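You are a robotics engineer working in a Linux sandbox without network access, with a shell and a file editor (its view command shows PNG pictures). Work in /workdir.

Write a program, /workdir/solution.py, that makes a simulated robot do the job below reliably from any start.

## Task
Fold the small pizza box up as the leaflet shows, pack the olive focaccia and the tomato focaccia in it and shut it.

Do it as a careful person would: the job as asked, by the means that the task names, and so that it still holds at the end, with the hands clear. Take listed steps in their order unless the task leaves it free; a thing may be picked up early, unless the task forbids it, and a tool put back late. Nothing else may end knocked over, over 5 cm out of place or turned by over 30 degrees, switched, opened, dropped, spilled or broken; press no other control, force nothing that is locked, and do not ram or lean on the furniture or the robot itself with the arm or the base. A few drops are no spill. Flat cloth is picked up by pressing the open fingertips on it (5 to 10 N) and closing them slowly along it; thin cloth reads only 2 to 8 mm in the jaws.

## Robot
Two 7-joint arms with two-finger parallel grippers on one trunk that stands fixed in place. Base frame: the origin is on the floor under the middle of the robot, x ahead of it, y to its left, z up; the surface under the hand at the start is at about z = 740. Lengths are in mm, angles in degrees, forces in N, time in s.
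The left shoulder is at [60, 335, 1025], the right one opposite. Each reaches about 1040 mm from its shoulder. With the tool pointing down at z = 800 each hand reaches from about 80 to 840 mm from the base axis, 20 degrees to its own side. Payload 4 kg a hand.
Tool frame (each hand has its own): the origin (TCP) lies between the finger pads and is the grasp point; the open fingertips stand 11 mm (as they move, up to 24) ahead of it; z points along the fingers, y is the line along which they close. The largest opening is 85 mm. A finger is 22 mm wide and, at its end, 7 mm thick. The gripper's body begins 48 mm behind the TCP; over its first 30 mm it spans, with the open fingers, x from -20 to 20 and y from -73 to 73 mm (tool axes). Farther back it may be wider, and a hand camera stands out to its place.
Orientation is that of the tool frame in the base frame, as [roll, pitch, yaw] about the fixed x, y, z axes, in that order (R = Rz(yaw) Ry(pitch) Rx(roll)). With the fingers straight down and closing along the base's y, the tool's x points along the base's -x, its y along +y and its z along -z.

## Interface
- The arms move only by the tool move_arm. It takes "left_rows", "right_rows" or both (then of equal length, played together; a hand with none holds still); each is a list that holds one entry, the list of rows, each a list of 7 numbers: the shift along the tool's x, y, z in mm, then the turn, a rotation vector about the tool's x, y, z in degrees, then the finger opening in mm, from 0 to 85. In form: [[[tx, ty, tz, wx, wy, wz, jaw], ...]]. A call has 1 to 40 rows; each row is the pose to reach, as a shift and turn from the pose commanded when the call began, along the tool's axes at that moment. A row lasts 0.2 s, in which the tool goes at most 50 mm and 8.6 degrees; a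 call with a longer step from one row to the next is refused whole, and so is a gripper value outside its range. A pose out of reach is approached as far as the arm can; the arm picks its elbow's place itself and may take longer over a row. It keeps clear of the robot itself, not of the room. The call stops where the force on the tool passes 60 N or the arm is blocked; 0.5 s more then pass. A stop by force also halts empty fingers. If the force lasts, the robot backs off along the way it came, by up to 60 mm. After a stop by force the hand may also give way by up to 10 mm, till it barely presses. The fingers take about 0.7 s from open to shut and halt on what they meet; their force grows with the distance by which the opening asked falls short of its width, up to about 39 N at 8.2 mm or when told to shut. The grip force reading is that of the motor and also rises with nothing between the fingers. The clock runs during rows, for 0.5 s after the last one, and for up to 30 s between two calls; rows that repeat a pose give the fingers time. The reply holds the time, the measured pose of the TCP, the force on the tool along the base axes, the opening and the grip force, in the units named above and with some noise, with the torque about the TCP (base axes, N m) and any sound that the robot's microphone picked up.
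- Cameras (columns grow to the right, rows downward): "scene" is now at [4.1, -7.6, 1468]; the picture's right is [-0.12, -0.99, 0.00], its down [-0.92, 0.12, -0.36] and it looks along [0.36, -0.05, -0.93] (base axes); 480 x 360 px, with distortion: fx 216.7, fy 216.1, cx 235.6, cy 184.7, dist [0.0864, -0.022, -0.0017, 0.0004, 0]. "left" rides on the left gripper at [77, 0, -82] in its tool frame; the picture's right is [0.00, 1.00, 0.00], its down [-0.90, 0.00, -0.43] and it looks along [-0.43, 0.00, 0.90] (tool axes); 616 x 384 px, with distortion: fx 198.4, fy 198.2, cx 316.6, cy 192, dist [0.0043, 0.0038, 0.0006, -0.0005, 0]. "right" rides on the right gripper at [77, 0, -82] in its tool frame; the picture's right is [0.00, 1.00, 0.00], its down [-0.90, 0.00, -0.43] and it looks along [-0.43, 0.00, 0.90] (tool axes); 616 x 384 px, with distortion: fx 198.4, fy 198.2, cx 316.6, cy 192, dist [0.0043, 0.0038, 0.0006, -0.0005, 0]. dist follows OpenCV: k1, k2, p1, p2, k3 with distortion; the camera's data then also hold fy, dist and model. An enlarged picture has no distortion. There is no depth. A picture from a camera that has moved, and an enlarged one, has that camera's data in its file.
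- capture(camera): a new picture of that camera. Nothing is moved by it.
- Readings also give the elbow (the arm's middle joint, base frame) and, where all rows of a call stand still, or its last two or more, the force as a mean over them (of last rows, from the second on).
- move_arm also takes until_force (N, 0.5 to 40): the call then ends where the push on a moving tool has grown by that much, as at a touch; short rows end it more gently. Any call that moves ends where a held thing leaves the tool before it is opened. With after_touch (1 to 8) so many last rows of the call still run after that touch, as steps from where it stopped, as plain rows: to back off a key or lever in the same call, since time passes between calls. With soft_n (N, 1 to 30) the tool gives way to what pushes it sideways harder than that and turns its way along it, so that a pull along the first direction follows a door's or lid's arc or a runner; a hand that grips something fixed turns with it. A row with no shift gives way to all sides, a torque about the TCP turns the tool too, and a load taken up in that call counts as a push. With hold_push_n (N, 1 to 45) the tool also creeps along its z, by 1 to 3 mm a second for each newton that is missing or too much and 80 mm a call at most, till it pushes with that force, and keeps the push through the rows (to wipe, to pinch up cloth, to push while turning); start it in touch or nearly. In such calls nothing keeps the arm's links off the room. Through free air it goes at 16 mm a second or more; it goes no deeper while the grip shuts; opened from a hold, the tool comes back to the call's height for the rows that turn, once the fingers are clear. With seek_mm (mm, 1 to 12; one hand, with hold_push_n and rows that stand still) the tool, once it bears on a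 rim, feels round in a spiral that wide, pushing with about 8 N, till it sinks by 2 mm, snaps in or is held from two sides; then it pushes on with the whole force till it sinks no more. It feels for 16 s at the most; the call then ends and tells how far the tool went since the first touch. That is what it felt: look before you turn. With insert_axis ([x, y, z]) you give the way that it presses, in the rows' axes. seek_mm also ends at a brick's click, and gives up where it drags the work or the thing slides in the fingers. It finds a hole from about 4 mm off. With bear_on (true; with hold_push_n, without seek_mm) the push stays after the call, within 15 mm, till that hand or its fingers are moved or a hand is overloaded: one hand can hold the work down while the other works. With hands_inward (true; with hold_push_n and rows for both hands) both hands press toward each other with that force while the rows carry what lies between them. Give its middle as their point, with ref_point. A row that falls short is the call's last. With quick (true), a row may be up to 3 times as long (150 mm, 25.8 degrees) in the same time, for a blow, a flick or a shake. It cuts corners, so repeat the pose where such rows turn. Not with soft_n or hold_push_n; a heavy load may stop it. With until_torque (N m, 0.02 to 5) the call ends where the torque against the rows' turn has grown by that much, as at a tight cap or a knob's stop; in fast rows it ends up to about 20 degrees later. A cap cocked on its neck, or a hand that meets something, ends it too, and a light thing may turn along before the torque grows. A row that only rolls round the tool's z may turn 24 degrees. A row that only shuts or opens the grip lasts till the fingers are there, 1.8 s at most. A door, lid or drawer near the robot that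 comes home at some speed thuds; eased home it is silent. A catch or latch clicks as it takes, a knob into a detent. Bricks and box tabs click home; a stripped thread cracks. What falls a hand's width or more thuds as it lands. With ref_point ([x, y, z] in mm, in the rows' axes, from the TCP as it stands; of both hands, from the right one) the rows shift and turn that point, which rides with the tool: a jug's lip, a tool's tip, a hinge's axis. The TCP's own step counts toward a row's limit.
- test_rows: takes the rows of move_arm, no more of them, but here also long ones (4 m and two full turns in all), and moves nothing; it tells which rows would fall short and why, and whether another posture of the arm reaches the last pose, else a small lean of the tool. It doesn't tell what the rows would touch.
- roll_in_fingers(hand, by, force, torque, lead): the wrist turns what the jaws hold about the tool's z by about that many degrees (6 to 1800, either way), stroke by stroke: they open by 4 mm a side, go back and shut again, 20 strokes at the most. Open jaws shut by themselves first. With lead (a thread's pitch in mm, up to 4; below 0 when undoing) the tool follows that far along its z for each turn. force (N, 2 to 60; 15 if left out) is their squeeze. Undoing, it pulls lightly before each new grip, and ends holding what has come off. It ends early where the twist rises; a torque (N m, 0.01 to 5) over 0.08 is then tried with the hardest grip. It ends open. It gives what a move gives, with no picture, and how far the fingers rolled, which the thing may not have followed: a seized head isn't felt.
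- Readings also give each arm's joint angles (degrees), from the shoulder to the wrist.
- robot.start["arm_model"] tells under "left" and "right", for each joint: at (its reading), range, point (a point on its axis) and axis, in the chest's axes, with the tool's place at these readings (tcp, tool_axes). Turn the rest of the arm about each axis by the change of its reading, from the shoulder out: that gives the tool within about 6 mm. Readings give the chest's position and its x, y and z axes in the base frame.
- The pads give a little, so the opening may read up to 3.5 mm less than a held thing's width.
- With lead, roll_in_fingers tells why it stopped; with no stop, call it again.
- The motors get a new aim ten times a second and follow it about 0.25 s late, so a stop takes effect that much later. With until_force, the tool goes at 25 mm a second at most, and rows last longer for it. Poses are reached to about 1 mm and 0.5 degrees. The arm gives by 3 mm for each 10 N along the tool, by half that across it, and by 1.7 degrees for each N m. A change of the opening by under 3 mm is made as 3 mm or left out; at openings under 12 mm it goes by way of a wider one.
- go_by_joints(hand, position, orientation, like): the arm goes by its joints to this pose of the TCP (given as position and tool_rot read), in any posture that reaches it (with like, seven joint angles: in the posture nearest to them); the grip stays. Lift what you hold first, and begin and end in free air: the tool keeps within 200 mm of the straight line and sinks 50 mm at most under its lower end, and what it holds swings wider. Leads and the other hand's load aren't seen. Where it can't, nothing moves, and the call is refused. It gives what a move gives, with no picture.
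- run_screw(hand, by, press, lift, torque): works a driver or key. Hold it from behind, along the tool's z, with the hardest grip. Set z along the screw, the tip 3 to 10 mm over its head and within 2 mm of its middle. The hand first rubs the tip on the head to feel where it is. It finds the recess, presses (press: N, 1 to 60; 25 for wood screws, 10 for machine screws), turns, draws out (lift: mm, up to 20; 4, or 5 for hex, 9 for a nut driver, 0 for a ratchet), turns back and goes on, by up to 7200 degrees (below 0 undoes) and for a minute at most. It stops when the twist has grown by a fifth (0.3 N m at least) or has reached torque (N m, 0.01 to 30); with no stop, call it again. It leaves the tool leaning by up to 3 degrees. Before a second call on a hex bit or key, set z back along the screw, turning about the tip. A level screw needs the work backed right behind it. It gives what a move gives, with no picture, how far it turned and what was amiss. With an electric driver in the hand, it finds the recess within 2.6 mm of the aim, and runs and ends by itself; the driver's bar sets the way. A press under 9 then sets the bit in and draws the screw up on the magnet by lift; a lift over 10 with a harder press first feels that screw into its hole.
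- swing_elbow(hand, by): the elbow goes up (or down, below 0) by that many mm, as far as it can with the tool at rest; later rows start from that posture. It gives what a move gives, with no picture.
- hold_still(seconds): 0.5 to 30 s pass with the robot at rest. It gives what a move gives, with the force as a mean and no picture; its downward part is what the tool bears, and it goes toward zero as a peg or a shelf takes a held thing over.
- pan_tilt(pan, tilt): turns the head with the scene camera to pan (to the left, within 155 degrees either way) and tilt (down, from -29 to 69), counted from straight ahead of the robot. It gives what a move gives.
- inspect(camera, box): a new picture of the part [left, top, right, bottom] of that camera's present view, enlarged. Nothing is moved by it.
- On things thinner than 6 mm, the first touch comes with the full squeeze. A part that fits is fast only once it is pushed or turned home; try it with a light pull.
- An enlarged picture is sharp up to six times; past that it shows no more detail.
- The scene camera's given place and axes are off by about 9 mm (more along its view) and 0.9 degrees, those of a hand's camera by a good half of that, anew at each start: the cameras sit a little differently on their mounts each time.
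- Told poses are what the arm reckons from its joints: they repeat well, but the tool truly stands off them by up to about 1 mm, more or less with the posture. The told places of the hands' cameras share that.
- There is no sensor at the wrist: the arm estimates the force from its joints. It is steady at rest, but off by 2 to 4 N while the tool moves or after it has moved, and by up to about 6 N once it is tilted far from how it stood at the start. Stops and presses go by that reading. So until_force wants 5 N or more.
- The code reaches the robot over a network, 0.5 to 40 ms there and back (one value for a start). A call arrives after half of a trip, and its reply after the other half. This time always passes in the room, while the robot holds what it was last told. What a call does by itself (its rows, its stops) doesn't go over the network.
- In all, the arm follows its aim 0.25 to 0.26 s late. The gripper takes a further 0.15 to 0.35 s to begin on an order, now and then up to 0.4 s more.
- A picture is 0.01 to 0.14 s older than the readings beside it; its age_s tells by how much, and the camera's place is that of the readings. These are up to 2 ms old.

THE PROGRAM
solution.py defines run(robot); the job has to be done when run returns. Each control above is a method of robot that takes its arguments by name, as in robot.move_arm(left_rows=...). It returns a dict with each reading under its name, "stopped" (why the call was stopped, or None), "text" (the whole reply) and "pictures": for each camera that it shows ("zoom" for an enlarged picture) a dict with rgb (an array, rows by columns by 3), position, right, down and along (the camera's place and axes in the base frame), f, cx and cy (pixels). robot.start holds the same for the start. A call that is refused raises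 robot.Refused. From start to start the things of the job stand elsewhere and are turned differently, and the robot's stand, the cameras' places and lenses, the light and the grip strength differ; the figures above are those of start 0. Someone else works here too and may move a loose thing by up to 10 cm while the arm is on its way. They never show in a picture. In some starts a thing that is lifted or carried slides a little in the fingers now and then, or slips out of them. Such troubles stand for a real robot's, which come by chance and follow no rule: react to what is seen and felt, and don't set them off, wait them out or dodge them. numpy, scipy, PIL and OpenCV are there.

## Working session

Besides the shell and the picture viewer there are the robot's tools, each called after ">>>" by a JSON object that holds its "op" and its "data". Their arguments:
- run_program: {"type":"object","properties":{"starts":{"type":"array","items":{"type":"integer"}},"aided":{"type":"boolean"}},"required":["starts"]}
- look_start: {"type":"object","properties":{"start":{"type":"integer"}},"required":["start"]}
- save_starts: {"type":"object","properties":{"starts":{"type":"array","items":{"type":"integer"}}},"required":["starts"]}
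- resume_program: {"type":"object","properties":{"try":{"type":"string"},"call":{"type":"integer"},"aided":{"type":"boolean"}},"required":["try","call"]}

Start 0 reads:
time_s: 0.0
left_position: [425.4, 174.3, 1081.7]
left_tool_rot: [180.0, 0.0, -180.0]
left_contact_force: [0.0, 0.0, 0.0]
left_wrist_torque: [0.01, 0.0, 0.01]
left_opening: 85.1
left_grasp_force: 0.0
left_joint angles: [-0.7, 14.2, -30.8, 85.7, 7.3, 82.1, 149.7]
left_elbow: [160.1, 336.8, 1434.0]
right_position: [422.7, -182.4, 1062.7]
right_tool_rot: [-180.0, 0.0, 179.9]
right_contact_force: [0.1, -0.2, -0.1]
right_wrist_torque: [0.02, 0.01, 0.0]
right_opening: 85.1
right_grasp_force: 0.1
right_joint angles: [-18.8, 19.3, -56.1, 89.1, 16.1, 80.2, 141.3]
right_elbow: [184.1, -381.1, 1424.1]
chest position: [-0.2, 0.0, 1024.6]
chest axes: [[1.0, 0.0, 0.0], [0.0, 1.0, 0.0], [0.0, 0.0, 1.0]]
head pan, tilt: [-7.2, 68.8]
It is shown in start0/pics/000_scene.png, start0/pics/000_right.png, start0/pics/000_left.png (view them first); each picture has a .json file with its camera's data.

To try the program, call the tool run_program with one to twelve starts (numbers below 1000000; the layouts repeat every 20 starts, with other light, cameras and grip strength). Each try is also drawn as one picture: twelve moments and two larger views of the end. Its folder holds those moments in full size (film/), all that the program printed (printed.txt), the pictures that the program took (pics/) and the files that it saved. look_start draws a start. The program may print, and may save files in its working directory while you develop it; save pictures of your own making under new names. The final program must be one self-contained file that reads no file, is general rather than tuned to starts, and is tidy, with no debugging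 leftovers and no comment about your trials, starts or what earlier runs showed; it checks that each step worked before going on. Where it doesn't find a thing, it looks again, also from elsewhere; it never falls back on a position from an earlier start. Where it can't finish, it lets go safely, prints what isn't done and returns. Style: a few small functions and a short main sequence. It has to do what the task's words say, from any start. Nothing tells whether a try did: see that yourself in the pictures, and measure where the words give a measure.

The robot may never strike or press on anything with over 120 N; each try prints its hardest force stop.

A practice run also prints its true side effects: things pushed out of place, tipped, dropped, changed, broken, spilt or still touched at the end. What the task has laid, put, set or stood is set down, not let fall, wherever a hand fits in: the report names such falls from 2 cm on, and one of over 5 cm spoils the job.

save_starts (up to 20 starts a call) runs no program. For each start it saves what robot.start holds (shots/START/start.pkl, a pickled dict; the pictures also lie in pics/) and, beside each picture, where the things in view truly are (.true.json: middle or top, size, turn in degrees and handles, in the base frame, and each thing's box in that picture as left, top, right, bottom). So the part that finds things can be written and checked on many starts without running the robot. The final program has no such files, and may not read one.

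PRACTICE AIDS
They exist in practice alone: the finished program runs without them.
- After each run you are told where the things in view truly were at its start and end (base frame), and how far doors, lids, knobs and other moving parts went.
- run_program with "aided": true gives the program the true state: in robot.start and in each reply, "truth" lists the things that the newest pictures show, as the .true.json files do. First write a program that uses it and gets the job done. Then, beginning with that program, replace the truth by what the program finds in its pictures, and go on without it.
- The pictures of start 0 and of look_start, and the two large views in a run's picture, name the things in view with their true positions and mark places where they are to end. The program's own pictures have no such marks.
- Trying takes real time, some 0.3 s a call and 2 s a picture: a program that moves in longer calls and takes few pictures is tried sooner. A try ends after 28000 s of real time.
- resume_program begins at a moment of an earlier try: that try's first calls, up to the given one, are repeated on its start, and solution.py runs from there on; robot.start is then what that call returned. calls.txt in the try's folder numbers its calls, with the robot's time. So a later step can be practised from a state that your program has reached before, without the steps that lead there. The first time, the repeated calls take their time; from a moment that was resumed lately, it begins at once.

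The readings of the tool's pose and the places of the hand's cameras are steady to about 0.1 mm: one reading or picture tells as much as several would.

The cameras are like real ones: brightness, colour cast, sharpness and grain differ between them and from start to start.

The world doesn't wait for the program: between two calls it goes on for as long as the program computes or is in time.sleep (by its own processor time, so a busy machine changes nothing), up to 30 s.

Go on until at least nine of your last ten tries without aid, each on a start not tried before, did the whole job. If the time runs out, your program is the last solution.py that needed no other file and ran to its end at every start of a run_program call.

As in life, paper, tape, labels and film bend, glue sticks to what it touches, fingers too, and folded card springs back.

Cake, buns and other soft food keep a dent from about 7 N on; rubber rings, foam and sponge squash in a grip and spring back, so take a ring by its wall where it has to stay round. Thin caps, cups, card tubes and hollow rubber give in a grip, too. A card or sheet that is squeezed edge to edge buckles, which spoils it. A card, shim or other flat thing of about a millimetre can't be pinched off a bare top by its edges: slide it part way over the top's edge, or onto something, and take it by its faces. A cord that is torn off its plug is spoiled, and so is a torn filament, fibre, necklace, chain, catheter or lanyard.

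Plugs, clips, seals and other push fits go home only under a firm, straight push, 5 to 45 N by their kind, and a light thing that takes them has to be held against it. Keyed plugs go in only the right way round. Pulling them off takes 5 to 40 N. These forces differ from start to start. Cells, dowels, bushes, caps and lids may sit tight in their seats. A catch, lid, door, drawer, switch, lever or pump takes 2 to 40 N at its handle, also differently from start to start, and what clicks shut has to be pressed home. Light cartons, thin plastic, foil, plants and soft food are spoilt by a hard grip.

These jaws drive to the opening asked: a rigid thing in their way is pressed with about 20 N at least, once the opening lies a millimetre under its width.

```bash
cd /workdir; ls -laR . | head -50; cat start0/pics/*.json; nproc; free -g; python3 -V; pip list 2>/dev/null
```

```text
.:
total 16
drwxr-xr-x  4 agent agent 4096 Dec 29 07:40 .
drwxr-xr-x 22 root  root  4096 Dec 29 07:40 ..
drwxr-xr-x  2 agent agent 4096 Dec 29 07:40 pics
drwxr-xr-x  3 agent agent 4096 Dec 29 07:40 start0

./pics:
total 8
drwxr-xr-x 2 agent agent 4096 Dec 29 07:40 .
drwxr-xr-x 4 agent agent 4096 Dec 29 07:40 ..

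./start0:
total 12
drwxr-xr-x 3 agent agent 4096 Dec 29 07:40 .
drwxr-xr-x 4 agent agent 4096 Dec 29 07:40 ..
drwxr-xr-x 2 agent agent 4096 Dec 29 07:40 pics

./start0/pics:
total 956
drwxr-xr-x 2 agent agent   4096 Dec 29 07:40 .
drwxr-xr-x 3 agent agent   4096 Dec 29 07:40 ..
-rw-r--r-- 1 agent agent    267 Jan  1  1970 000_left.json
-rw-r--r-- 1 agent agent 386499 Jan  1  1970 000_left.png
-rw-r--r-- 1 agent agent    273 Jan  1  1970 000_right.json
-rw-r--r-- 1 agent agent 305491 Jan  1  1970 000_right.png
-rw-r--r-- 1 agent agent    271 Jan  1  1970 000_scene.json
-rw-r--r-- 1 agent agent 259776 Jan  1  1970 000_scene.png
{"position": [348.4, 174.9, 1163.0], "right": [0.0004, 1.0, 0.0], "down": [0.9024, -0.0004, 0.431], "along": [0.431, -0.0002, -0.9024], "f": 198.4, "cx": 316.6, "cy": 192.0, "fy": 198.2, "dist": [0.0043, 0.0038, 0.0006, -0.0005, 0], "model": "radial", "age_s": 0.016}{"position": [345.7, -182.4, 1144.2], "right": [0.0016, 1.0, 0.0004], "down": [0.9024, -0.0017, 0.4309], "along": [0.4309, -0.0002, -0.9024], "f": 198.4, "cx": 316.6, "cy": 192.0, "fy": 198.2, "dist": [0.0043, 0.0038, 0.0006, -0.0005, 0], "model": "radial", "age_s": 0.042}{"position": [4.1, -7.6, 1468.0], "right": [-0.1249, -0.9922, 0.0], "down": [-0.9247, 0.1164, -0.3624], "along": [0.3595, -0.0452, -0.932], "f": 216.7, "cx": 235.6, "cy": 184.7, "fy": 216.1, "dist": [0.0864, -0.022, -0.0017, 0.0004, 0], "model": "radial", "age_s": 0.039}2
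               total        used        free      shared  buff/cache   available
Mem:               3           0           3           0           0           3
Swap:              0           0           0
Python 3.13.15
```

View /workdir/start0/pics/000_scene.png

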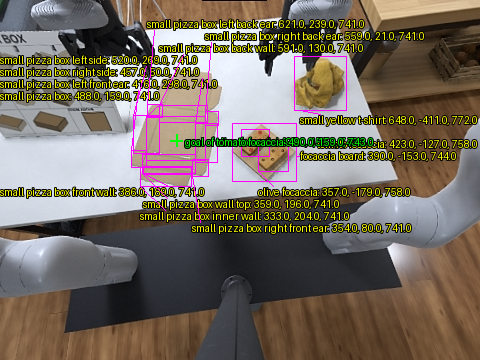

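View /workdir/start0/pics/000_right.png

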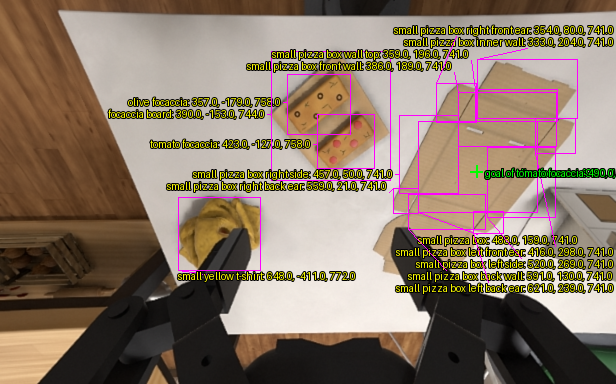

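View /workdir/start0/pics/000_left.png

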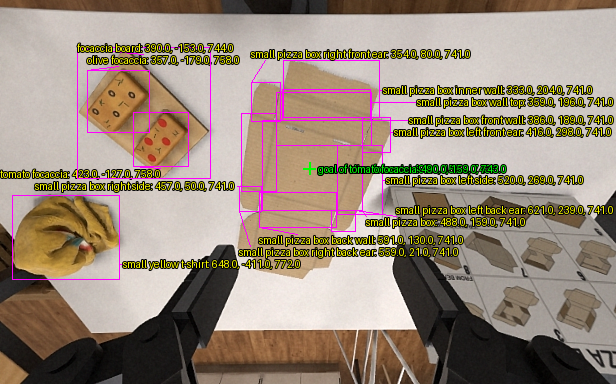

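>>> {"op": "save_starts", "data": {"starts": [0,1,2,3,4,5,6,7,8,9,10,11,12,13,14,15,16,17,18,19]}}

```text
shots/0: start.pkl, pics/000_scene.true.json, pics/000_right.true.json, pics/000_left.true.json
shots/1: start.pkl, pics/000_scene.true.json, pics/000_right.true.json, pics/000_left.true.json
shots/2: start.pkl, pics/000_scene.true.json, pics/000_right.true.json, pics/000_left.true.json
shots/3: start.pkl, pics/000_scene.true.json, pics/000_right.true.json, pics/000_left.true.json
shots/4: start.pkl, pics/000_scene.true.json, pics/000_right.true.json, pics/000_left.true.json
shots/5: start.pkl, pics/000_scene.true.json, pics/000_right.true.json, pics/000_left.true.json
shots/6: start.pkl, pics/000_scene.true.json, pics/000_right.true.json, pics/000_left.true.json
shots/7: start.pkl, pics/000_scene.true.json, pics/000_right.true.json, pics/000_left.true.json
shots/8: start.pkl, pics/000_scene.true.json, pics/000_right.true.json, pics/000_left.true.json
shots/9: start.pkl, pics/000_scene.true.json, pics/000_right.true.json, pics/000_left.true.json
shots/10: start.pkl, pics/000_scene.true.json, pics/000_right.true.json, pics/000_left.true.json
shots/11: start.pkl, pics/000_scene.true.json, pics/000_right.true.json, pics/000_left.true.json
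shots/12: start.pkl, pics/000_scene.true.json, pics/000_right.true.json, pics/000_left.true.json
shots/13: start.pkl, pics/000_scene.true.json, pics/000_right.true.json, pics/000_left.true.json
shots/14: start.pkl, pics/000_scene.true.json, pics/000_right.true.json, pics/000_left.true.json
shots/15: start.pkl, pics/000_scene.true.json, pics/000_right.true.json, pics/000_left.true.json
shots/16: start.pkl, pics/000_scene.true.json, pics/000_right.true.json, pics/000_left.true.json
shots/17: start.pkl, pics/000_scene.true.json, pics/000_right.true.json, pics/000_left.true.json
shots/18: start.pkl, pics/000_scene.true.json, pics/000_right.true.json, pics/000_left.true.json
shots/19: start.pkl, pics/000_scene.true.json, pics/000_right.true.json, pics/000_left.true.json
```

```bash
cd /workdir; ls -R shots | head -30; cat shots/0/pics/*scene*.true.json; python3 -c "
import numpy, scipy, cv2, PIL; print(numpy.__version__, scipy.__version__, cv2.__version__, PIL.__version__)
import matplotlib"
```

```text
shots:
0
1
10
11
12
13
14
15
16
17
18
19
2
3
4
5
6
7
8
9

shots/0:
pics
start.pkl

shots/0/pics:
000_left.json
000_left.png
000_left.true.json
{"time_s": 0.0, "things": [{"name": "small pizza box", "centre": [488.0, 159.0, 741.0], "size": [178.0, 163.0, 3.0], "yaw": -106.0, "tilt": 0, "foot_top_z": [740.0, 743.0], "box": [146, 116, 205, 160]}, {"name": "olive focaccia", "centre": [357.0, -179.0, 758.0], "size": [46.0, 110.0, 19.0], "yaw": 36.0, "tilt": 0, "foot_top_z": [749.0, 768.0], "box": [258, 143, 288, 171]}, {"name": "small pizza box inside", "top": [490.0, 159.0, 743.0], "size": [151.0, 126.0], "yaw": -106.0}, {"name": "tomato focaccia", "centre": [423.0, -127.0, 758.0], "size": [46.0, 110.0, 19.0], "yaw": 40.0, "tilt": 0, "foot_top_z": [749.0, 768.0], "box": [241, 129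, 269, 156]}, {"name": "focaccia board", "centre": [390.0, -153.0, 744.0], "size": [170.0, 160.0, 9.0], "yaw": 38.0, "tilt": 0, "foot_top_z": [740.0, 749.0], "box": [232, 123, 296, 181]}, {"name": "small pizza box front wall", "centre": [386.0, 189.0, 741.0], "moves": "turns", "axis": [0.28, 0.96, 0.0], "pivot": [410.0, 182.0, 741.0], "now": -0.0, "shut_open": [90.0, 0.0], "box": [142, 154, 195, 173]}, {"name": "small pizza box wall top", "centre": [359.0, 196.0, 741.0], "moves": "turns", "axis": [0.28, 0.96, 0.0], "pivot": [363.0, 195.0, 741.0], "now": -0.0, "shut_open": [90.0, 0.0], "box": [143, 166, 191, 174]}, {"name": "small pizza box inner wall", "centre": [333.0, 204.0, 741.0], "handles": [[318.0, 208.0, 741.0]], "moves": "turns", "axis": [0.28, 0.96, 0.0], "pivot": [356.0, 197.0, 741.0], "now": 0.0, "shut_open": [90.0, 0.0], "box": [140, 167, 191, 186]}, {"name": "small pizza box right front ear", "centre": [354.0, 80.0, 741.0], "handles": [[333.0, 90.0, 741.0]], "moves": "turns", "axis": [0.28, 0.96, 0.0], "pivot": [382.0, 71.0, 741.0], "now": -0.0, "shut_open": [90.0, 0.0], "box": [192, 159, 208, 176]}, {"name": "small pizza box left front ear", "centre": [416.0, 298.0, 741.0], "handles": [[392.0, 295.0, 741.0]], "moves": "turns", "axis": [0.28, 0.96, 0.0], "pivot": [445.0, 291.0, 741.0], "now": -0.0, "shut_open": [90.0, 0.0], "box": [131, 150, 146, 167]}, {"name": "small pizza box right side", "centre": [457.0, 50.0, 741.0], "moves": "turns", "axis": [-0.96, 0.28, 0.0], "pivot": [464.0, 74.0, 741.0], "now": 0.0, "shut_open": [90.0, 0.0], "box": [195, 123, 217, 162]}, {"name": "small pizza box left side", "centre": [520.0, 269.0, 741.0], "moves": "turns", "axis": [0.96, -0.28, 0.0], "pivot": [513.0, 245.0, 741.0], "now": 0.0, "shut_open": [90.0, 0.0], "box": [133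, 115, 159, 153]}, {"name": "small pizza box back wall", "centre": [591.0, 130.0, 741.0], "moves": "turns", "axis": [-0.28, -0.96, 0.0], "pivot": [567.0, 137.0, 741.0], "now": -0.0, "shut_open": [90.0, 0.0], "box": [159, 105, 207, 122]}, {"name": "small pizza box right back ear", "centre": [559.0, 21.0, 741.0], "handles": [[580.0, 19.0, 741.0]], "moves": "turns", "axis": [-0.28, -0.96, 0.0], "pivot": [532.0, 28.0, 741.0], "now": 0.0, "shut_open": [90.0, 0.0], "box": [205, 111, 218, 125]}, {"name": "small pizza box left back ear", "centre": [621.0, 239.0, 741.0], "handles": [[639.0, 224.0, 741.0]], "moves": "turns", "axis": [-0.28, -0.96, 0.0], "pivot": [595.0, 248.0, 741.0], "now": 0.0, "shut_open": [90.0, 0.0], "box": [147, 104, 162, 117]}, {"name": "small yellow t-shirt", "centre": [648.0, -411.0, 772.0], "corners": [[547.0, -360.0, 744.0], [695.0, -528.0, 748.0], [747.0, -455.0, 742.0], [577.0, -311.0, 743.0]], "top_z": 851.0, "own_corners": [[569.0, -415.0, 741.0], [641.0, -407.0, 741.0], [697.0, -509.0, 741.0], [593.0, -334.0, 741.0]], "lies_open": 0.21, "neck": [732.0, -434.0, 745.0], "box": [294, 56, 346, 110]}]}2.3.5 1.16.1 4.12.0 12.3.0Traceback (most recent call last):
  File "<string>", line 3, in <module>
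    import matplotlib
ModuleNotFoundError: No module named 'matplotlib'
```

```bash
cd /workdir; python3 -c "
import pickle,json
s=pickle.load(open('shots/0/start.pkl','rb'))
for k,v in s.items():
    if k=='pictures':
        for c,p in v.items(): print(c,{kk:(vv if kk!='rgb' else vv.shape) for kk,vv in p.items()})
    else: print(k,':',v)
for i in range(20):
    seen={}
    for c in ['scene','left','right']:
        t=json.load(open(f'shots/{i}/pics/000_{c}.true.json'))
        for th in t['things']: seen[th['name']]=th
    print(i)
    for n,th in seen.items():
        if 'moves' in th and 'pizza' in n: continue
        print('   ',n,th.get('centre',th.get('top')),th.get('size'),th.get('yaw'))
"
python3 -c "
from PIL import Image
W=Image.new('RGB',(480*4,360*5))
for i in range(20):
    W.paste(Image.open(f'/workdir/shots/{i}/pics/000_scene.png'),((i%4)*480,(i//4)*360))
W.save('/tmp/all.png')
"
```

```text
stopped : None
text : time_s: 0.0
left_position: [425.4, 174.3, 1081.7]
left_tool_rot: [180.0, 0.0, -180.0]
left_contact_force: [0.0, 0.0, 0.0]
left_wrist_torque: [0.01, 0.0, 0.01]
left_opening: 85.1
left_grasp_force: 0.0
left_joint angles: [-0.7, 14.2, -30.8, 85.7, 7.3, 82.1, 149.7]
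left_elbow: [160.1, 336.8, 1434.0]
right_position: [422.7, -182.4, 1062.7]
right_tool_rot: [-180.0, 0.0, 179.9]
right_contact_force: [0.1, -0.2, -0.1]
right_wrist_torque: [0.02, 0.01, 0.0]
right_opening: 85.1
right_grasp_force: 0.1
right_joint angles: [-18.8, 19.3, -56.1, 89.1, 16.1, 80.2, 141.3]
right_elbow: [184.1, -381.1, 1424.1]
chest position: [-0.2, 0.0, 1024.6]
chest axes: [[1.0, 0.0, 0.0], [0.0, 1.0, 0.0], [0.0, 0.0, 1.0]]
head pan, tilt: [-7.2, 68.8]
time_s : 0.0
left_position : [425.4, 174.3, 1081.7]
left_tool_rot : [180.0, 0.0, -180.0]
left_contact_force : [0.0, 0.0, 0.0]
left_wrist_torque : [0.01, 0.0, 0.01]
left_opening : 85.1
left_grasp_force : 0.0
left_joint angles : [-0.7, 14.2, -30.8, 85.7, 7.3, 82.1, 149.7]
left_elbow : [160.1, 336.8, 1434.0]
right_position : [422.7, -182.4, 1062.7]
right_tool_rot : [-180.0, 0.0, 179.9]
right_contact_force : [0.1, -0.2, -0.1]
right_wrist_torque : [0.02, 0.01, 0.0]
right_opening : 85.1
right_grasp_force : 0.1
right_joint angles : [-18.8, 19.3, -56.1, 89.1, 16.1, 80.2, 141.3]
right_elbow : [184.1, -381.1, 1424.1]
chest position : [-0.2, 0.0, 1024.6]
chest axes : [[1.0, 0.0, 0.0], [0.0, 1.0, 0.0], [0.0, 0.0, 1.0]]
head pan, tilt : [-7.2, 68.8]
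scene {'position': array([   4.1,   -7.6, 1468. ]), 'right': array([-0.1249, -0.9922,  0.    ]), 'down': array([-0.9247,  0.1164, -0.3624]), 'along': array([ 0.3595, -0.0452, -0.932 ]), 'f': 216.7, 'cx': 235.6, 'cy': 184.7, 'fy': 216.1, 'dist': array([ 0.0864, -0.022 , -0.0017,  0.0004,  0.    ]), 'model': 'radial', 'age_s': 0.039, 'rgb': (360, 480, 3)}
right {'position': array([ 345.7, -182.4, 1144.2]), 'right': array([1.6e-03, 1.0e+00, 4.0e-04]), 'down': array([ 0.9024, -0.0017,  0.4309]), 'along': array([ 4.309e-01, -2.000e-04, -9.024e-01]), 'f': 198.4, 'cx': 316.6, 'cy': 192.0, 'fy': 198.2, 'dist': array([ 0.0043,  0.0038,  0.0006, -0.0005,  0.    ]), 'model': 'radial', 'age_s': 0.042, 'rgb': (384, 616, 3)}
left {'position': array([ 348.4,  174.9, 1163. ]), 'right': array([4.e-04, 1.e+00, 0.e+00]), 'down': array([ 9.024e-01, -4.000e-04,  4.310e-01]), 'along': array([ 4.310e-01, -2.000e-04, -9.024e-01]), 'f': 198.4, 'cx': 316.6, 'cy': 192.0, 'fy': 198.2, 'dist': array([ 0.0043,  0.0038,  0.0006, -0.0005,  0.    ]), 'model': 'radial', 'age_s': 0.016, 'rgb': (384, 616, 3)}
arm_model : {'left': {'at': [-0.65, 14.19, -30.76, 85.68, 7.28, 82.13, 149.69], 'range': [[-175.0, 175.0], [-126.0, 126.0], [-175.0, 175.0], [2.0, 145.0], [-175.0, 175.0], [-117.0, 117.0], [-175.0, 175.0]], 'point': [[60.0, 330.0, -128.4], [59.9, 335.4, 0.0], [111.4, 342.3, 204.0], [159.9, 337.4, 408.7], [335.0, 227.6, 380.9], [425.5, 174.5, 366.4], [425.4, 174.4, 199.0]], 'axis': [[0.0, 0.0, -1.0], [-0.0114, 0.9999, 0.0], [0.2452, 0.0028, 0.9695], [0.486, 0.8649, -0.1254], [0.8549, -0.5003, -0.1371], [0.5051, 0.8631, 0.0001], [0.0, 0.0002, -1.0]], 'slides': [False, False, False, False, False, False, False], 'tcp': [425.4, 174.4, 56.9], 'tool_axes': [[-1.0, 0.0004, 0.0], [0.0004, 1.0, 0.0002], [0.0, 0.0002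, -1.0]]}, 'right': {'at': [-18.79, 19.32, -56.1, 89.09, 16.14, 80.23, 141.34], 'range': [[-175.0, 175.0], [-126.0, 126.0], [-175.0, 175.0], [2.0, 145.0], [-175.0, 175.0], [-117.0, 117.0], [-175.0, 175.0]], 'point': [[60.0, -330.0, -128.4], [58.3, -335.1, 0.0], [122.1, -363.5, 198.5], [184.4, -381.0, 398.8], [341.4, -247.9, 365.2], [422.9, -182.7, 347.3], [422.8, -182.5, 179.8]], 'axis': [[0.0, 0.0, 1.0], [0.3221, 0.9467, 0.0], [-0.3132, 0.1066, -0.9437], [-0.5619, 0.7803, 0.2746], [-0.7705, -0.6145, 0.1695], [-0.6234, 0.7819, 0.0007], [0.0003, -0.0006, 1.0]], 'slides': [False, False, False, False, False, False, False], 'tcp': [422.7, -182.4, 37.8], 'tool_axes': [[-1.0, 0.0017, 0.0003], [0.0017, 1.0, 0.0006], [-0.0003, 0.0006, -1.0]]}}
0
    small pizza box [488.0, 159.0, 741.0] [178.0, 163.0, 3.0] -106.0
    olive focaccia [357.0, -179.0, 758.0] [46.0, 110.0, 19.0] 36.0
    small pizza box inside [490.0, 159.0, 743.0] [151.0, 126.0] -106.0
    tomato focaccia [423.0, -127.0, 758.0] [46.0, 110.0, 19.0] 40.0
    focaccia board [390.0, -153.0, 744.0] [170.0, 160.0, 9.0] 38.0
    small yellow t-shirt [648.0, -411.0, 772.0] None None
1
    small pizza box [502.0, 124.0, 741.0] [178.0, 163.0, 3.0] -93.0
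    olive focaccia [619.0, -170.0, 758.0] [46.0, 110.0, 19.0] -163.0
    small pizza box inside [504.0, 124.0, 743.0] [151.0, 126.0] -93.0
    tomato focaccia [540.0, -198.0, 758.0] [46.0, 110.0, 19.0] -159.0
    focaccia board [579.0, -184.0, 744.0] [170.0, 160.0, 9.0] -161.0
2
    small pizza box [379.0, 154.0, 741.0] [178.0, 163.0, 3.0] -54.0
    olive focaccia [432.0, -182.0, 758.0] [46.0, 110.0, 19.0] 35.0
    small pizza box inside [381.0, 155.0, 743.0] [151.0, 126.0] -54.0
    tomato focaccia [500.0, -132.0, 758.0] [46.0, 110.0, 19.0] 39.0
    focaccia board [466.0, -157.0, 744.0] [170.0, 160.0, 9.0] 37.0
3
    small pizza box [376.0, 197.0, 741.0] [178.0, 163.0, 3.0] -10.0
    olive focaccia [340.0, -131.0, 758.0] [46.0, 110.0, 19.0] 66.0
    small pizza box inside [377.0, 199.0, 743.0] [151.0, 126.0] -10.0
    tomato focaccia [371.0, -53.0, 758.0] [46.0, 110.0, 19.0] 70.0
    focaccia board [356.0, -92.0, 744.0] [170.0, 160.0, 9.0] 68.0
    pizza box leaflet [740.0, 555.0, 873.0] [420.0, 193.0, 265.0] -97.0
4
    small pizza box [423.0, 143.0, 741.0] [178.0, 163.0, 3.0] -4.0
    olive focaccia [572.0, -169.0, 758.0] [46.0, 110.0, 19.0] 166.0
    small pizza box inside [424.0, 145.0, 743.0] [151.0, 126.0] -4.0
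    tomato focaccia [490.0, -151.0, 758.0] [46.0, 110.0, 19.0] 170.0
    focaccia board [531.0, -160.0, 744.0] [170.0, 160.0, 9.0] 168.0
5
    small pizza box [478.0, 105.0, 741.0] [178.0, 163.0, 3.0] -86.0
    olive focaccia [557.0, -145.0, 758.0] [46.0, 110.0, 19.0] 176.0
    small pizza box inside [480.0, 105.0, 743.0] [151.0, 126.0] -86.0
    tomato focaccia [473.0, -143.0, 758.0] [46.0, 110.0, 19.0] -180.0
    focaccia board [515.0, -144.0, 744.0] [170.0, 160.0, 9.0] 178.0
6
    small pizza box [435.0, 308.0, 741.0] [178.0, 163.0, 3.0] -107.0
    olive focaccia [383.0, 47.0, 758.0] [46.0, 110.0, 19.0] -87.0
    small pizza box inside [437.0, 307.0, 743.0] [151.0, 126.0] -107.0
    tomato focaccia [391.0, -37.0, 758.0] [46.0, 110.0, 19.0] -83.0
    pizza box leaflet [631.0, 670.0, 873.0] [420.0, 193.0, 265.0] -91.0
    focaccia board [387.0, 5.0, 744.0] [170.0, 160.0, 9.0] -85.0
7
    small pizza box [410.0, 212.0, 741.0] [178.0, 163.0, 3.0] -69.0
    olive focaccia [512.0, -3.0, 758.0] [46.0, 110.0, 19.0] -92.0
    small pizza box inside [411.0, 212.0, 743.0] [151.0, 126.0] -69.0
    tomato focaccia [512.0, -87.0, 758.0] [46.0, 110.0, 19.0] -88.0
    focaccia board [512.0, -45.0, 744.0] [170.0, 160.0, 9.0] -90.0
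8
    small pizza box [515.0, 166.0, 741.0] [178.0, 163.0, 3.0] -92.0
    olive focaccia [566.0, -148.0, 758.0] [46.0, 110.0, 19.0] 90.0
    small pizza box inside [517.0, 166.0, 743.0] [151.0, 126.0] -92.0
    tomato focaccia [562.0, -64.0, 758.0] [46.0, 110.0, 19.0] 94.0
    focaccia board [564.0, -106.0, 744.0] [170.0, 160.0, 9.0] 92.0
    small yellow t-shirt [698.0, -411.0, 772.0] None None
9
    small pizza box [505.0, 229.0, 741.0] [178.0, 163.0, 3.0] -94.0
    olive focaccia [586.0, -69.0, 758.0] [46.0, 110.0, 19.0] 74.0
    small pizza box inside [507.0, 229.0, 743.0] [151.0, 126.0] -94.0
    tomato focaccia [606.0, 13.0, 758.0] [46.0, 110.0, 19.0] 78.0
    focaccia board [596.0, -28.0, 744.0] [170.0, 160.0, 9.0] 76.0
    pizza box leaflet [751.0, 602.0, 873.0] [420.0, 193.0, 265.0] -85.0
10
    small pizza box [479.0, 183.0, 741.0] [178.0, 163.0, 3.0] -127.0
    olive focaccia [531.0, -168.0, 758.0] [46.0, 110.0, 19.0] -136.0
    small pizza box inside [480.0, 182.0, 743.0] [151.0, 126.0] -127.0
    tomato focaccia [473.0, -229.0, 758.0] [46.0, 110.0, 19.0] -132.0
    focaccia board [502.0, -198.0, 744.0] [170.0, 160.0, 9.0] -134.0
11
    small pizza box [509.0, 207.0, 741.0] [178.0, 163.0, 3.0] -79.0
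    olive focaccia [560.0, -179.0, 758.0] [46.0, 110.0, 19.0] 73.0
    small pizza box inside [511.0, 208.0, 743.0] [151.0, 126.0] -79.0
    tomato focaccia [582.0, -98.0, 758.0] [46.0, 110.0, 19.0] 77.0
    focaccia board [571.0, -138.0, 744.0] [170.0, 160.0, 9.0] 75.0
    small yellow t-shirt [698.0, -360.0, 772.0] None None
12
    small pizza box [525.0, 173.0, 741.0] [178.0, 163.0, 3.0] -107.0
    olive focaccia [616.0, -156.0, 758.0] [46.0, 110.0, 19.0] -134.0
    small pizza box inside [526.0, 172.0, 743.0] [151.0, 126.0] -107.0
    tomato focaccia [560.0, -218.0, 758.0] [46.0, 110.0, 19.0] -130.0
    focaccia board [588.0, -187.0, 744.0] [170.0, 160.0, 9.0] -132.0
13
    small pizza box [436.0, 177.0, 741.0] [178.0, 163.0, 3.0] 20.0
    olive focaccia [405.0, -146.0, 758.0] [46.0, 110.0, 19.0] -69.0
    small pizza box inside [435.0, 178.0, 743.0] [151.0, 126.0] 20.0
    tomato focaccia [438.0, -223.0, 758.0] [46.0, 110.0, 19.0] -65.0
    focaccia board [421.0, -184.0, 744.0] [170.0, 160.0, 9.0] -67.0
14
    small pizza box [484.0, 198.0, 741.0] [178.0, 163.0, 3.0] -117.0
    olive focaccia [593.0, -229.0, 758.0] [46.0, 110.0, 19.0] 107.0
    small pizza box inside [486.0, 198.0, 743.0] [151.0, 126.0] -117.0
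    tomato focaccia [565.0, -149.0, 758.0] [46.0, 110.0, 19.0] 111.0
    focaccia board [579.0, -189.0, 744.0] [170.0, 160.0, 9.0] 109.0
15
    small pizza box [499.0, 70.0, 741.0] [178.0, 163.0, 3.0] -122.0
    olive focaccia [399.0, -223.0, 758.0] [46.0, 110.0, 19.0] -20.0
    small pizza box inside [500.0, 69.0, 743.0] [151.0, 126.0] -122.0
    tomato focaccia [478.0, -249.0, 758.0] [46.0, 110.0, 19.0] -16.0
16
    small pizza box [493.0, 309.0, 741.0] [178.0, 163.0, 3.0] -87.0
    olive focaccia [479.0, -7.0, 758.0] [46.0, 110.0, 19.0] 106.0
    small pizza box inside [495.0, 310.0, 743.0] [151.0, 126.0] -87.0
    tomato focaccia [453.0, 73.0, 758.0] [46.0, 110.0, 19.0] 110.0
    focaccia board [466.0, 33.0, 744.0] [170.0, 160.0, 9.0] 108.0
    pizza box leaflet [706.0, 660.0, 873.0] [420.0, 193.0, 265.0] -89.0
17
    small pizza box [544.0, 175.0, 741.0] [178.0, 163.0, 3.0] -91.0
    olive focaccia [549.0, -164.0, 758.0] [46.0, 110.0, 19.0] 119.0
    small pizza box inside [545.0, 175.0, 743.0] [151.0, 126.0] -91.0
    tomato focaccia [505.0, -93.0, 758.0] [46.0, 110.0, 19.0] 123.0
    focaccia board [527.0, -129.0, 744.0] [170.0, 160.0, 9.0] 121.0
    small yellow t-shirt [698.0, -360.0, 772.0] None None
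18
    small pizza box [391.0, 228.0, 741.0] [178.0, 163.0, 3.0] -137.0
    olive focaccia [366.0, -237.0, 758.0] [46.0, 110.0, 19.0] 54.0
    small pizza box inside [392.0, 227.0, 743.0] [151.0, 126.0] -137.0
    tomato focaccia [413.0, -167.0, 758.0] [46.0, 110.0, 19.0] 58.0
    focaccia board [390.0, -202.0, 744.0] [170.0, 160.0, 9.0] 56.0
19
    small pizza box [535.0, 209.0, 741.0] [178.0, 163.0, 3.0] -89.0
    olive focaccia [451.0, -152.0, 758.0] [46.0, 110.0, 19.0] 118.0
    small pizza box inside [537.0, 209.0, 743.0] [151.0, 126.0] -89.0
    tomato focaccia [409.0, -80.0, 758.0] [46.0, 110.0, 19.0] 122.0
    focaccia board [430.0, -116.0, 744.0] [170.0, 160.0, 9.0] 120.0
    pizza box leaflet [704.0, 634.0, 873.0] [420.0, 193.0, 265.0] -91.0
```

View /tmp/all.png

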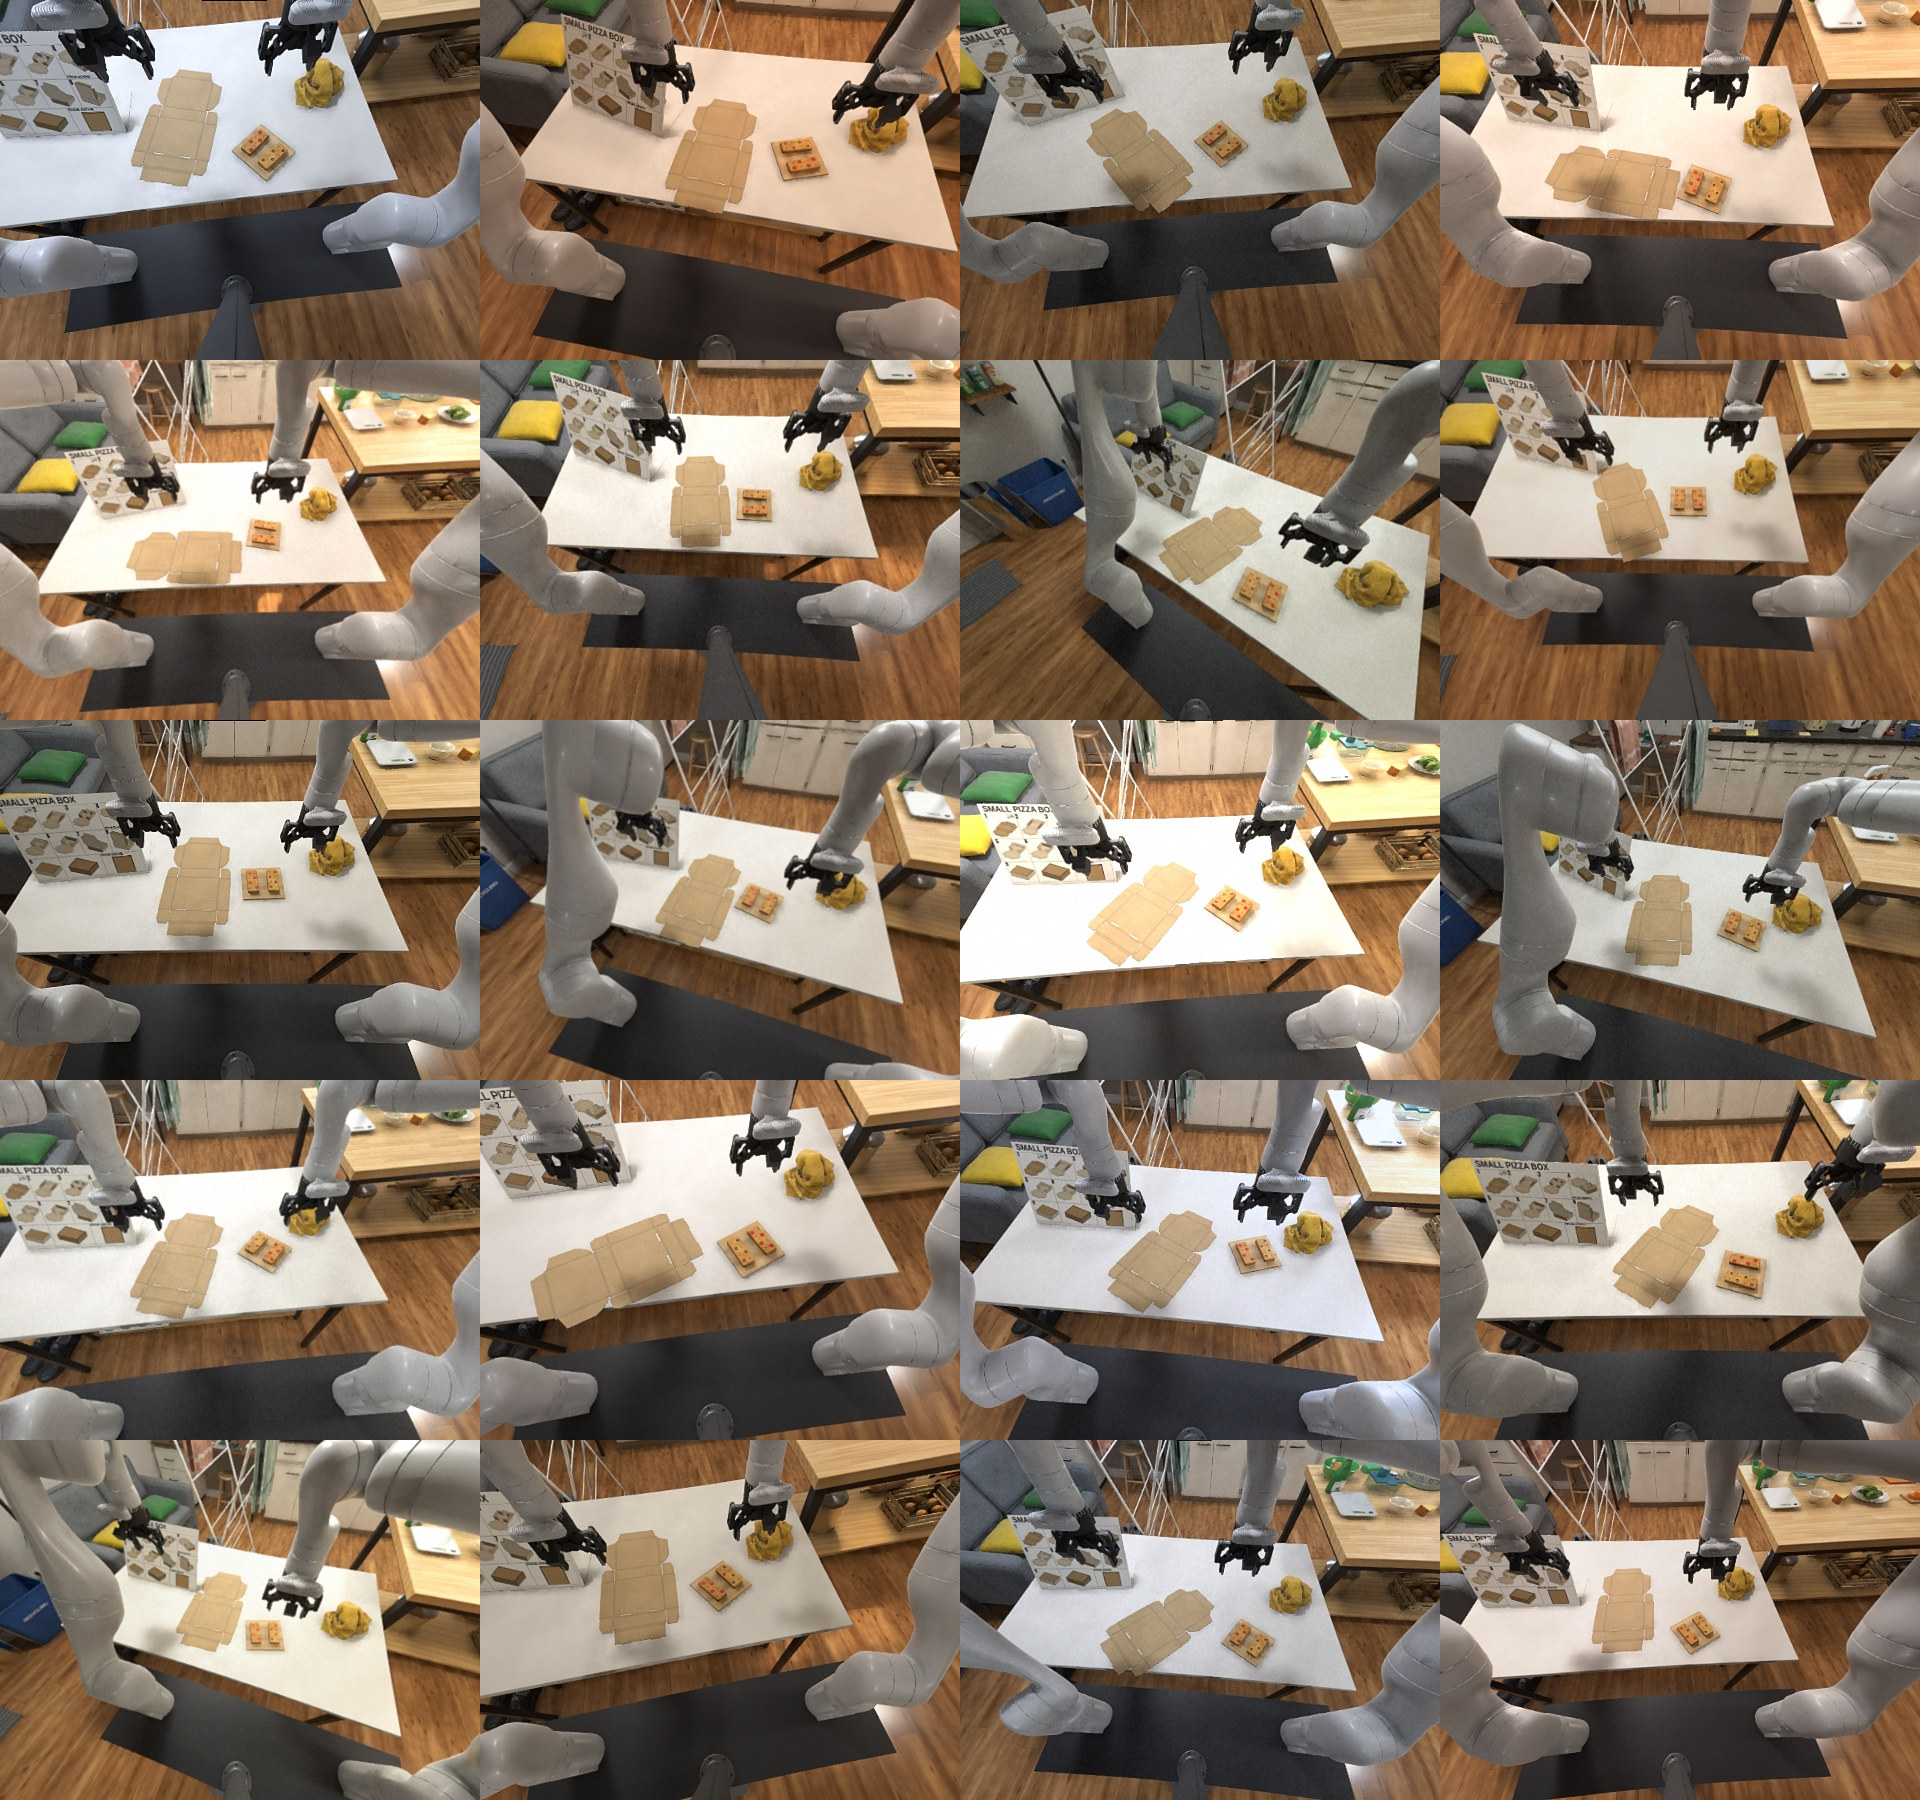

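```bash
cd /workdir; cat > solution.py <<'EOF'
import numpy as np, json
from PIL import Image
def run(robot):
    r = robot.pan_tilt(pan=35, tilt=40)
    print(r['text'])
    r = robot.capture(camera='scene')
    print(json.dumps(r.get('truth')))
    p = r['pictures']['scene']
    def proj(P):
        d = np.array(P)-p['position']
        return p['cx']+p['f']*d@p['right']/(d@p['along']), p['cy']+p['f']*d@p['down']/(d@p['along'])
    u,v = proj([720,560,873])
    print(u,v)
    r = robot.inspect(camera='scene', box=[int(u-70),int(v-50),int(u+70),int(v+50)])
    for dx in (-45,0,45):
        for dy in (-25,20):
            r = robot.inspect(camera='scene', box=[int(u+dx-32),int(v+dy-24),int(u+dx+32),int(v+dy+24)])
    print({k:(v if k!='rgb' else v.shape) for k,v in r['pictures']['zoom'].items()})
    r = robot.pan_tilt(pan=10, tilt=60)
    r = robot.capture(camera='scene')
    print(json.dumps(r.get('truth')))
    p = r['pictures']['scene']
    u,v = proj([550,100,741])
    r = robot.inspect(camera='scene', box=[int(u-80),int(v-70),int(u+80),int(v+70)])
EOF
```

```text
(no output)
```

>>> {"op": "run_program", "data": {"starts": [15], "aided": true}}

```text
start 15: the program ran to its end; ended at 3 s after 12 calls; force stops 0; side effects: none; picture: runs/002_start15/film.png
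truly, at the start (base frame, mm): small pizza box middle [499.0, 70.0, 741.0], turned -122.0 degrees; olive focaccia middle [399.0, -223.0, 758.0], turned -20.0 degrees; small pizza box inside top [500.0, 69.0, 743.0], turned -122.0 degrees; tomato focaccia middle [478.0, -249.0, 758.0], turned -16.0 degrees; small pizza box left side middle [560.0, 166.0, 741.0], turned to 0.0 degrees (shut 90.0, open 0.0); small pizza box back wall middle [588.0, 13.0, 741.0], turned to -0.0 degrees (shut 90.0, open 0.0); small pizza box left back ear middle [649.0, 109.0, 741.0], turned to 0.0 degrees (shut 90.0, open 0.0); small pizza box front wall middle [409.0, 127.0, 741.0], turned to -0.0 degrees (shut 90.0, open 0.0); small pizza box left front ear middle [469.0, 223.0, 741.0], turned to -0.0 degrees (shut 90.0, open 0.0); small pizza box wall top middle [386.0, 142.0, 741.0], turned to -0.0 degrees (shut 90.0, open 0.0); small pizza box right side middle [438.0, -26.0, 741.0], turned to 0.0 degrees (shut 90.0, open 0.0); small pizza box inner wall middle [362.0, 157.0, 741.0], turned to 0.0 degrees (shut 90.0, open 0.0); small pizza box right back ear middle [527.0, -82.0, 741.0], turned to 0.0 degrees (shut 90.0, open 0.0); small pizza box right front ear middle [347.0, 32.0, 741.0], turned to -0.0 degrees (shut 90.0, open 0.0); small pizza box lid middle [674.0, -41.0, 741.0], turned to 0.0 degrees (shut 90.0, open 0.0); small pizza box left lid wing middle [732.0, 44.0, 741.0], turned to 0.0 degrees (shut 90.0, open 0.0)
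truly, at the end (base frame, mm): small pizza box middle [499.0, 70.0, 741.0], turned -122.0 degrees; olive focaccia middle [399.0, -223.0, 758.0], turned -20.0 degrees; small pizza box inside top [500.0, 69.0, 743.0], turned -122.0 degrees; tomato focaccia middle [478.0, -249.0, 758.0], turned -16.0 degrees; small pizza box left side middle [560.0, 166.0, 741.0], turned to 0.0 degrees (shut 90.0, open 0.0); small pizza box back wall middle [588.0, 13.0, 741.0], turned to -0.0 degrees (shut 90.0, open 0.0); small pizza box left back ear middle [649.0, 109.0, 741.0], turned to 0.0 degrees (shut 90.0, open 0.0); small pizza box front wall middle [409.0, 127.0, 741.0], turned to -0.0 degrees (shut 90.0, open 0.0); small pizza box left front ear middle [469.0, 223.0, 741.0], turned to -0.0 degrees (shut 90.0, open 0.0); small pizza box wall top middle [386.0, 142.0, 741.0], turned to -0.0 degrees (shut 90.0, open 0.0); small pizza box right side middle [438.0, -26.0, 741.0], turned to 0.0 degrees (shut 90.0, open 0.0); small pizza box inner wall middle [362.0, 157.0, 741.0], turned to 0.0 degrees (shut 90.0, open 0.0); small pizza box right back ear middle [527.0, -82.0, 741.0], turned to 0.0 degrees (shut 90.0, open 0.0); small pizza box right front ear middle [347.0, 32.0, 741.0], turned to -0.0 degrees (shut 90.0, open 0.0); small pizza box lid middle [674.0, -41.0, 741.0], turned to 0.0 degrees (shut 90.0, open 0.0); small pizza box left lid wing middle [732.0, 44.0, 741.0], turned to 0.0 degrees (shut 90.0, open 0.0)
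truly, parts that move: small pizza box left side turns from 90 (shut) to 0 (open) degrees: 0 at the start, 0 to 0 on the way, 0 at the end; small pizza box back wall turns from 90 (shut) to 0 (open) degrees: -0 at the start, -0 to -0 on the way, -0 at the end; small pizza box left back ear turns from 90 (shut) to 0 (open) degrees: 0 at the start, 0 to 0 on the way, 0 at the end; small pizza box front wall turns from 90 (shut) to 0 (open) degrees: -0 at the start, -0 to -0 on the way, -0 at the end; small pizza box left front ear turns from 90 (shut) to 0 (open) degrees: -0 at the start, -0 to -0 on the way, -0 at the end; small pizza box wall top turns from 90 (shut) to 0 (open) degrees: -0 at the start, -0 to -0 on the way, -0 at the end; small pizza box right side turns from 90 (shut) to 0 (open) degrees: 0 at the start, 0 to 0 on the way, 0 at the end; small pizza box inner wall turns from 90 (shut) to 0 (open) degrees: 0 at the start, 0 to 0 on the way, 0 at the end
749.0, 768.0]}, {"name": "small pizza box left side", "centre": [560.0, 166.0, 741.0], "moves": "turns", "axis": [0.84, -0.54, 0.0], "pivot": [547.0, 145.0, 741.0], "now": 0.0, "shut_open": [90.0, 0.0]}, {"name": "small pizza box back wall", "centre": [588.0, 13.0, 741.0], "moves": "turns", "axis": [-0.54, -0.84, 0.0], "pivot": [568.0, 26.0, 741.0], "now": -0.0, "shut_open": [90.0, 0.0]}, {"name": "small pizza box left back ear", "centre": [649.0, 109.0, 741.0], "handles": [[661.0, 89.0, 741.0]], "moves": "turns", "axis": [-0.54, -0.84, 0.0], "pivot": [626.0, 124.0, 741.0], "now": 0.0, "shut_open": [90.0, 0.0]}, {"name": "small pizza box front wall", "centre": [409.0, 127.0, 741.0], "moves": "turns", "axis": [0.54, 0.84, 0.0], "pivot": [430.0, 114.0, 741.0], "now": -0.0, "shut_open": [90.0, 0.0]}, {"name":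 "small pizza box left front ear", "centre": [469.0, 223.0, 741.0], "handles": [[445.0, 227.0, 741.0]], "moves": "turns", "axis": [0.54, 0.84, 0.0], "pivot": [494.0, 208.0, 741.0], "now": -0.0, "shut_open": [90.0, 0.0]}, {"name": "small pizza box wall top", "centre": [386.0, 142.0, 741.0], "moves": "turns", "axis": [0.54, 0.84, 0.0], "pivot": [389.0, 140.0, 741.0], "now": -0.0, "shut_open": [90.0, 0.0]}, {"name": "small pizza box right side", "centre": [438.0, -26.0, 741.0], "moves": "turns", "axis": [-0.84, 0.54, 0.0], "pivot": [451.0, -5.0, 741.0], "now": 0.0, "shut_open": [90.0, 0.0]}, {"name": "small pizza box inner wall", "centre": [362.0, 157.0, 741.0], "handles": [[349.0, 165.0, 741.0]], "moves": "turns", "axis": [0.54, 0.84, 0.0], "pivot": [383.0, 144.0, 741.0], "now": 0.0, "shut_open": [90.0, 0.0]}, {"name": "small pizza box right back ear", "centre": [527.0, -82.0, 741.0], "handles": [[547.0, -90.0, 741.0]], "moves": "turns", "axis": [-0.54, -0.84, 0.0], "pivot": [503.0, -68.0, 741.0], "now": 0.0, "shut_open": [90.0, 0.0]}, {"name": "small pizza box right front ear", "centre": [347.0, 32.0, 741.0], "handles": [[330.0, 48.0, 741.0]], "moves": "turns", "axis": [0.54, 0.84, 0.0], "pivot": [371.0, 16.0, 741.0], "now": -0.0, "shut_open": [90.0, 0.0]}, {"name": "small pizza box lid", "centre": [674.0, -41.0, 741.0], "moves": "turns", "axis": [-0.54, -0.84, 0.0], "pivot": [609.0, 0.0, 741.0], "now": 0.0, "shut_open": [90.0, 0.0]}, {"name": "small pizza box left lid wing", "centre": [732.0, 44.0, 741.0], "handles": [[749.0, 50.0, 741.0]], "moves": "turns", "axis": [0.84, -0.54, 0.0], "pivot": [719.0, 30.0, 741.0], "now": 0.0, "shut_open": [90.0, 0.0]}]
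```

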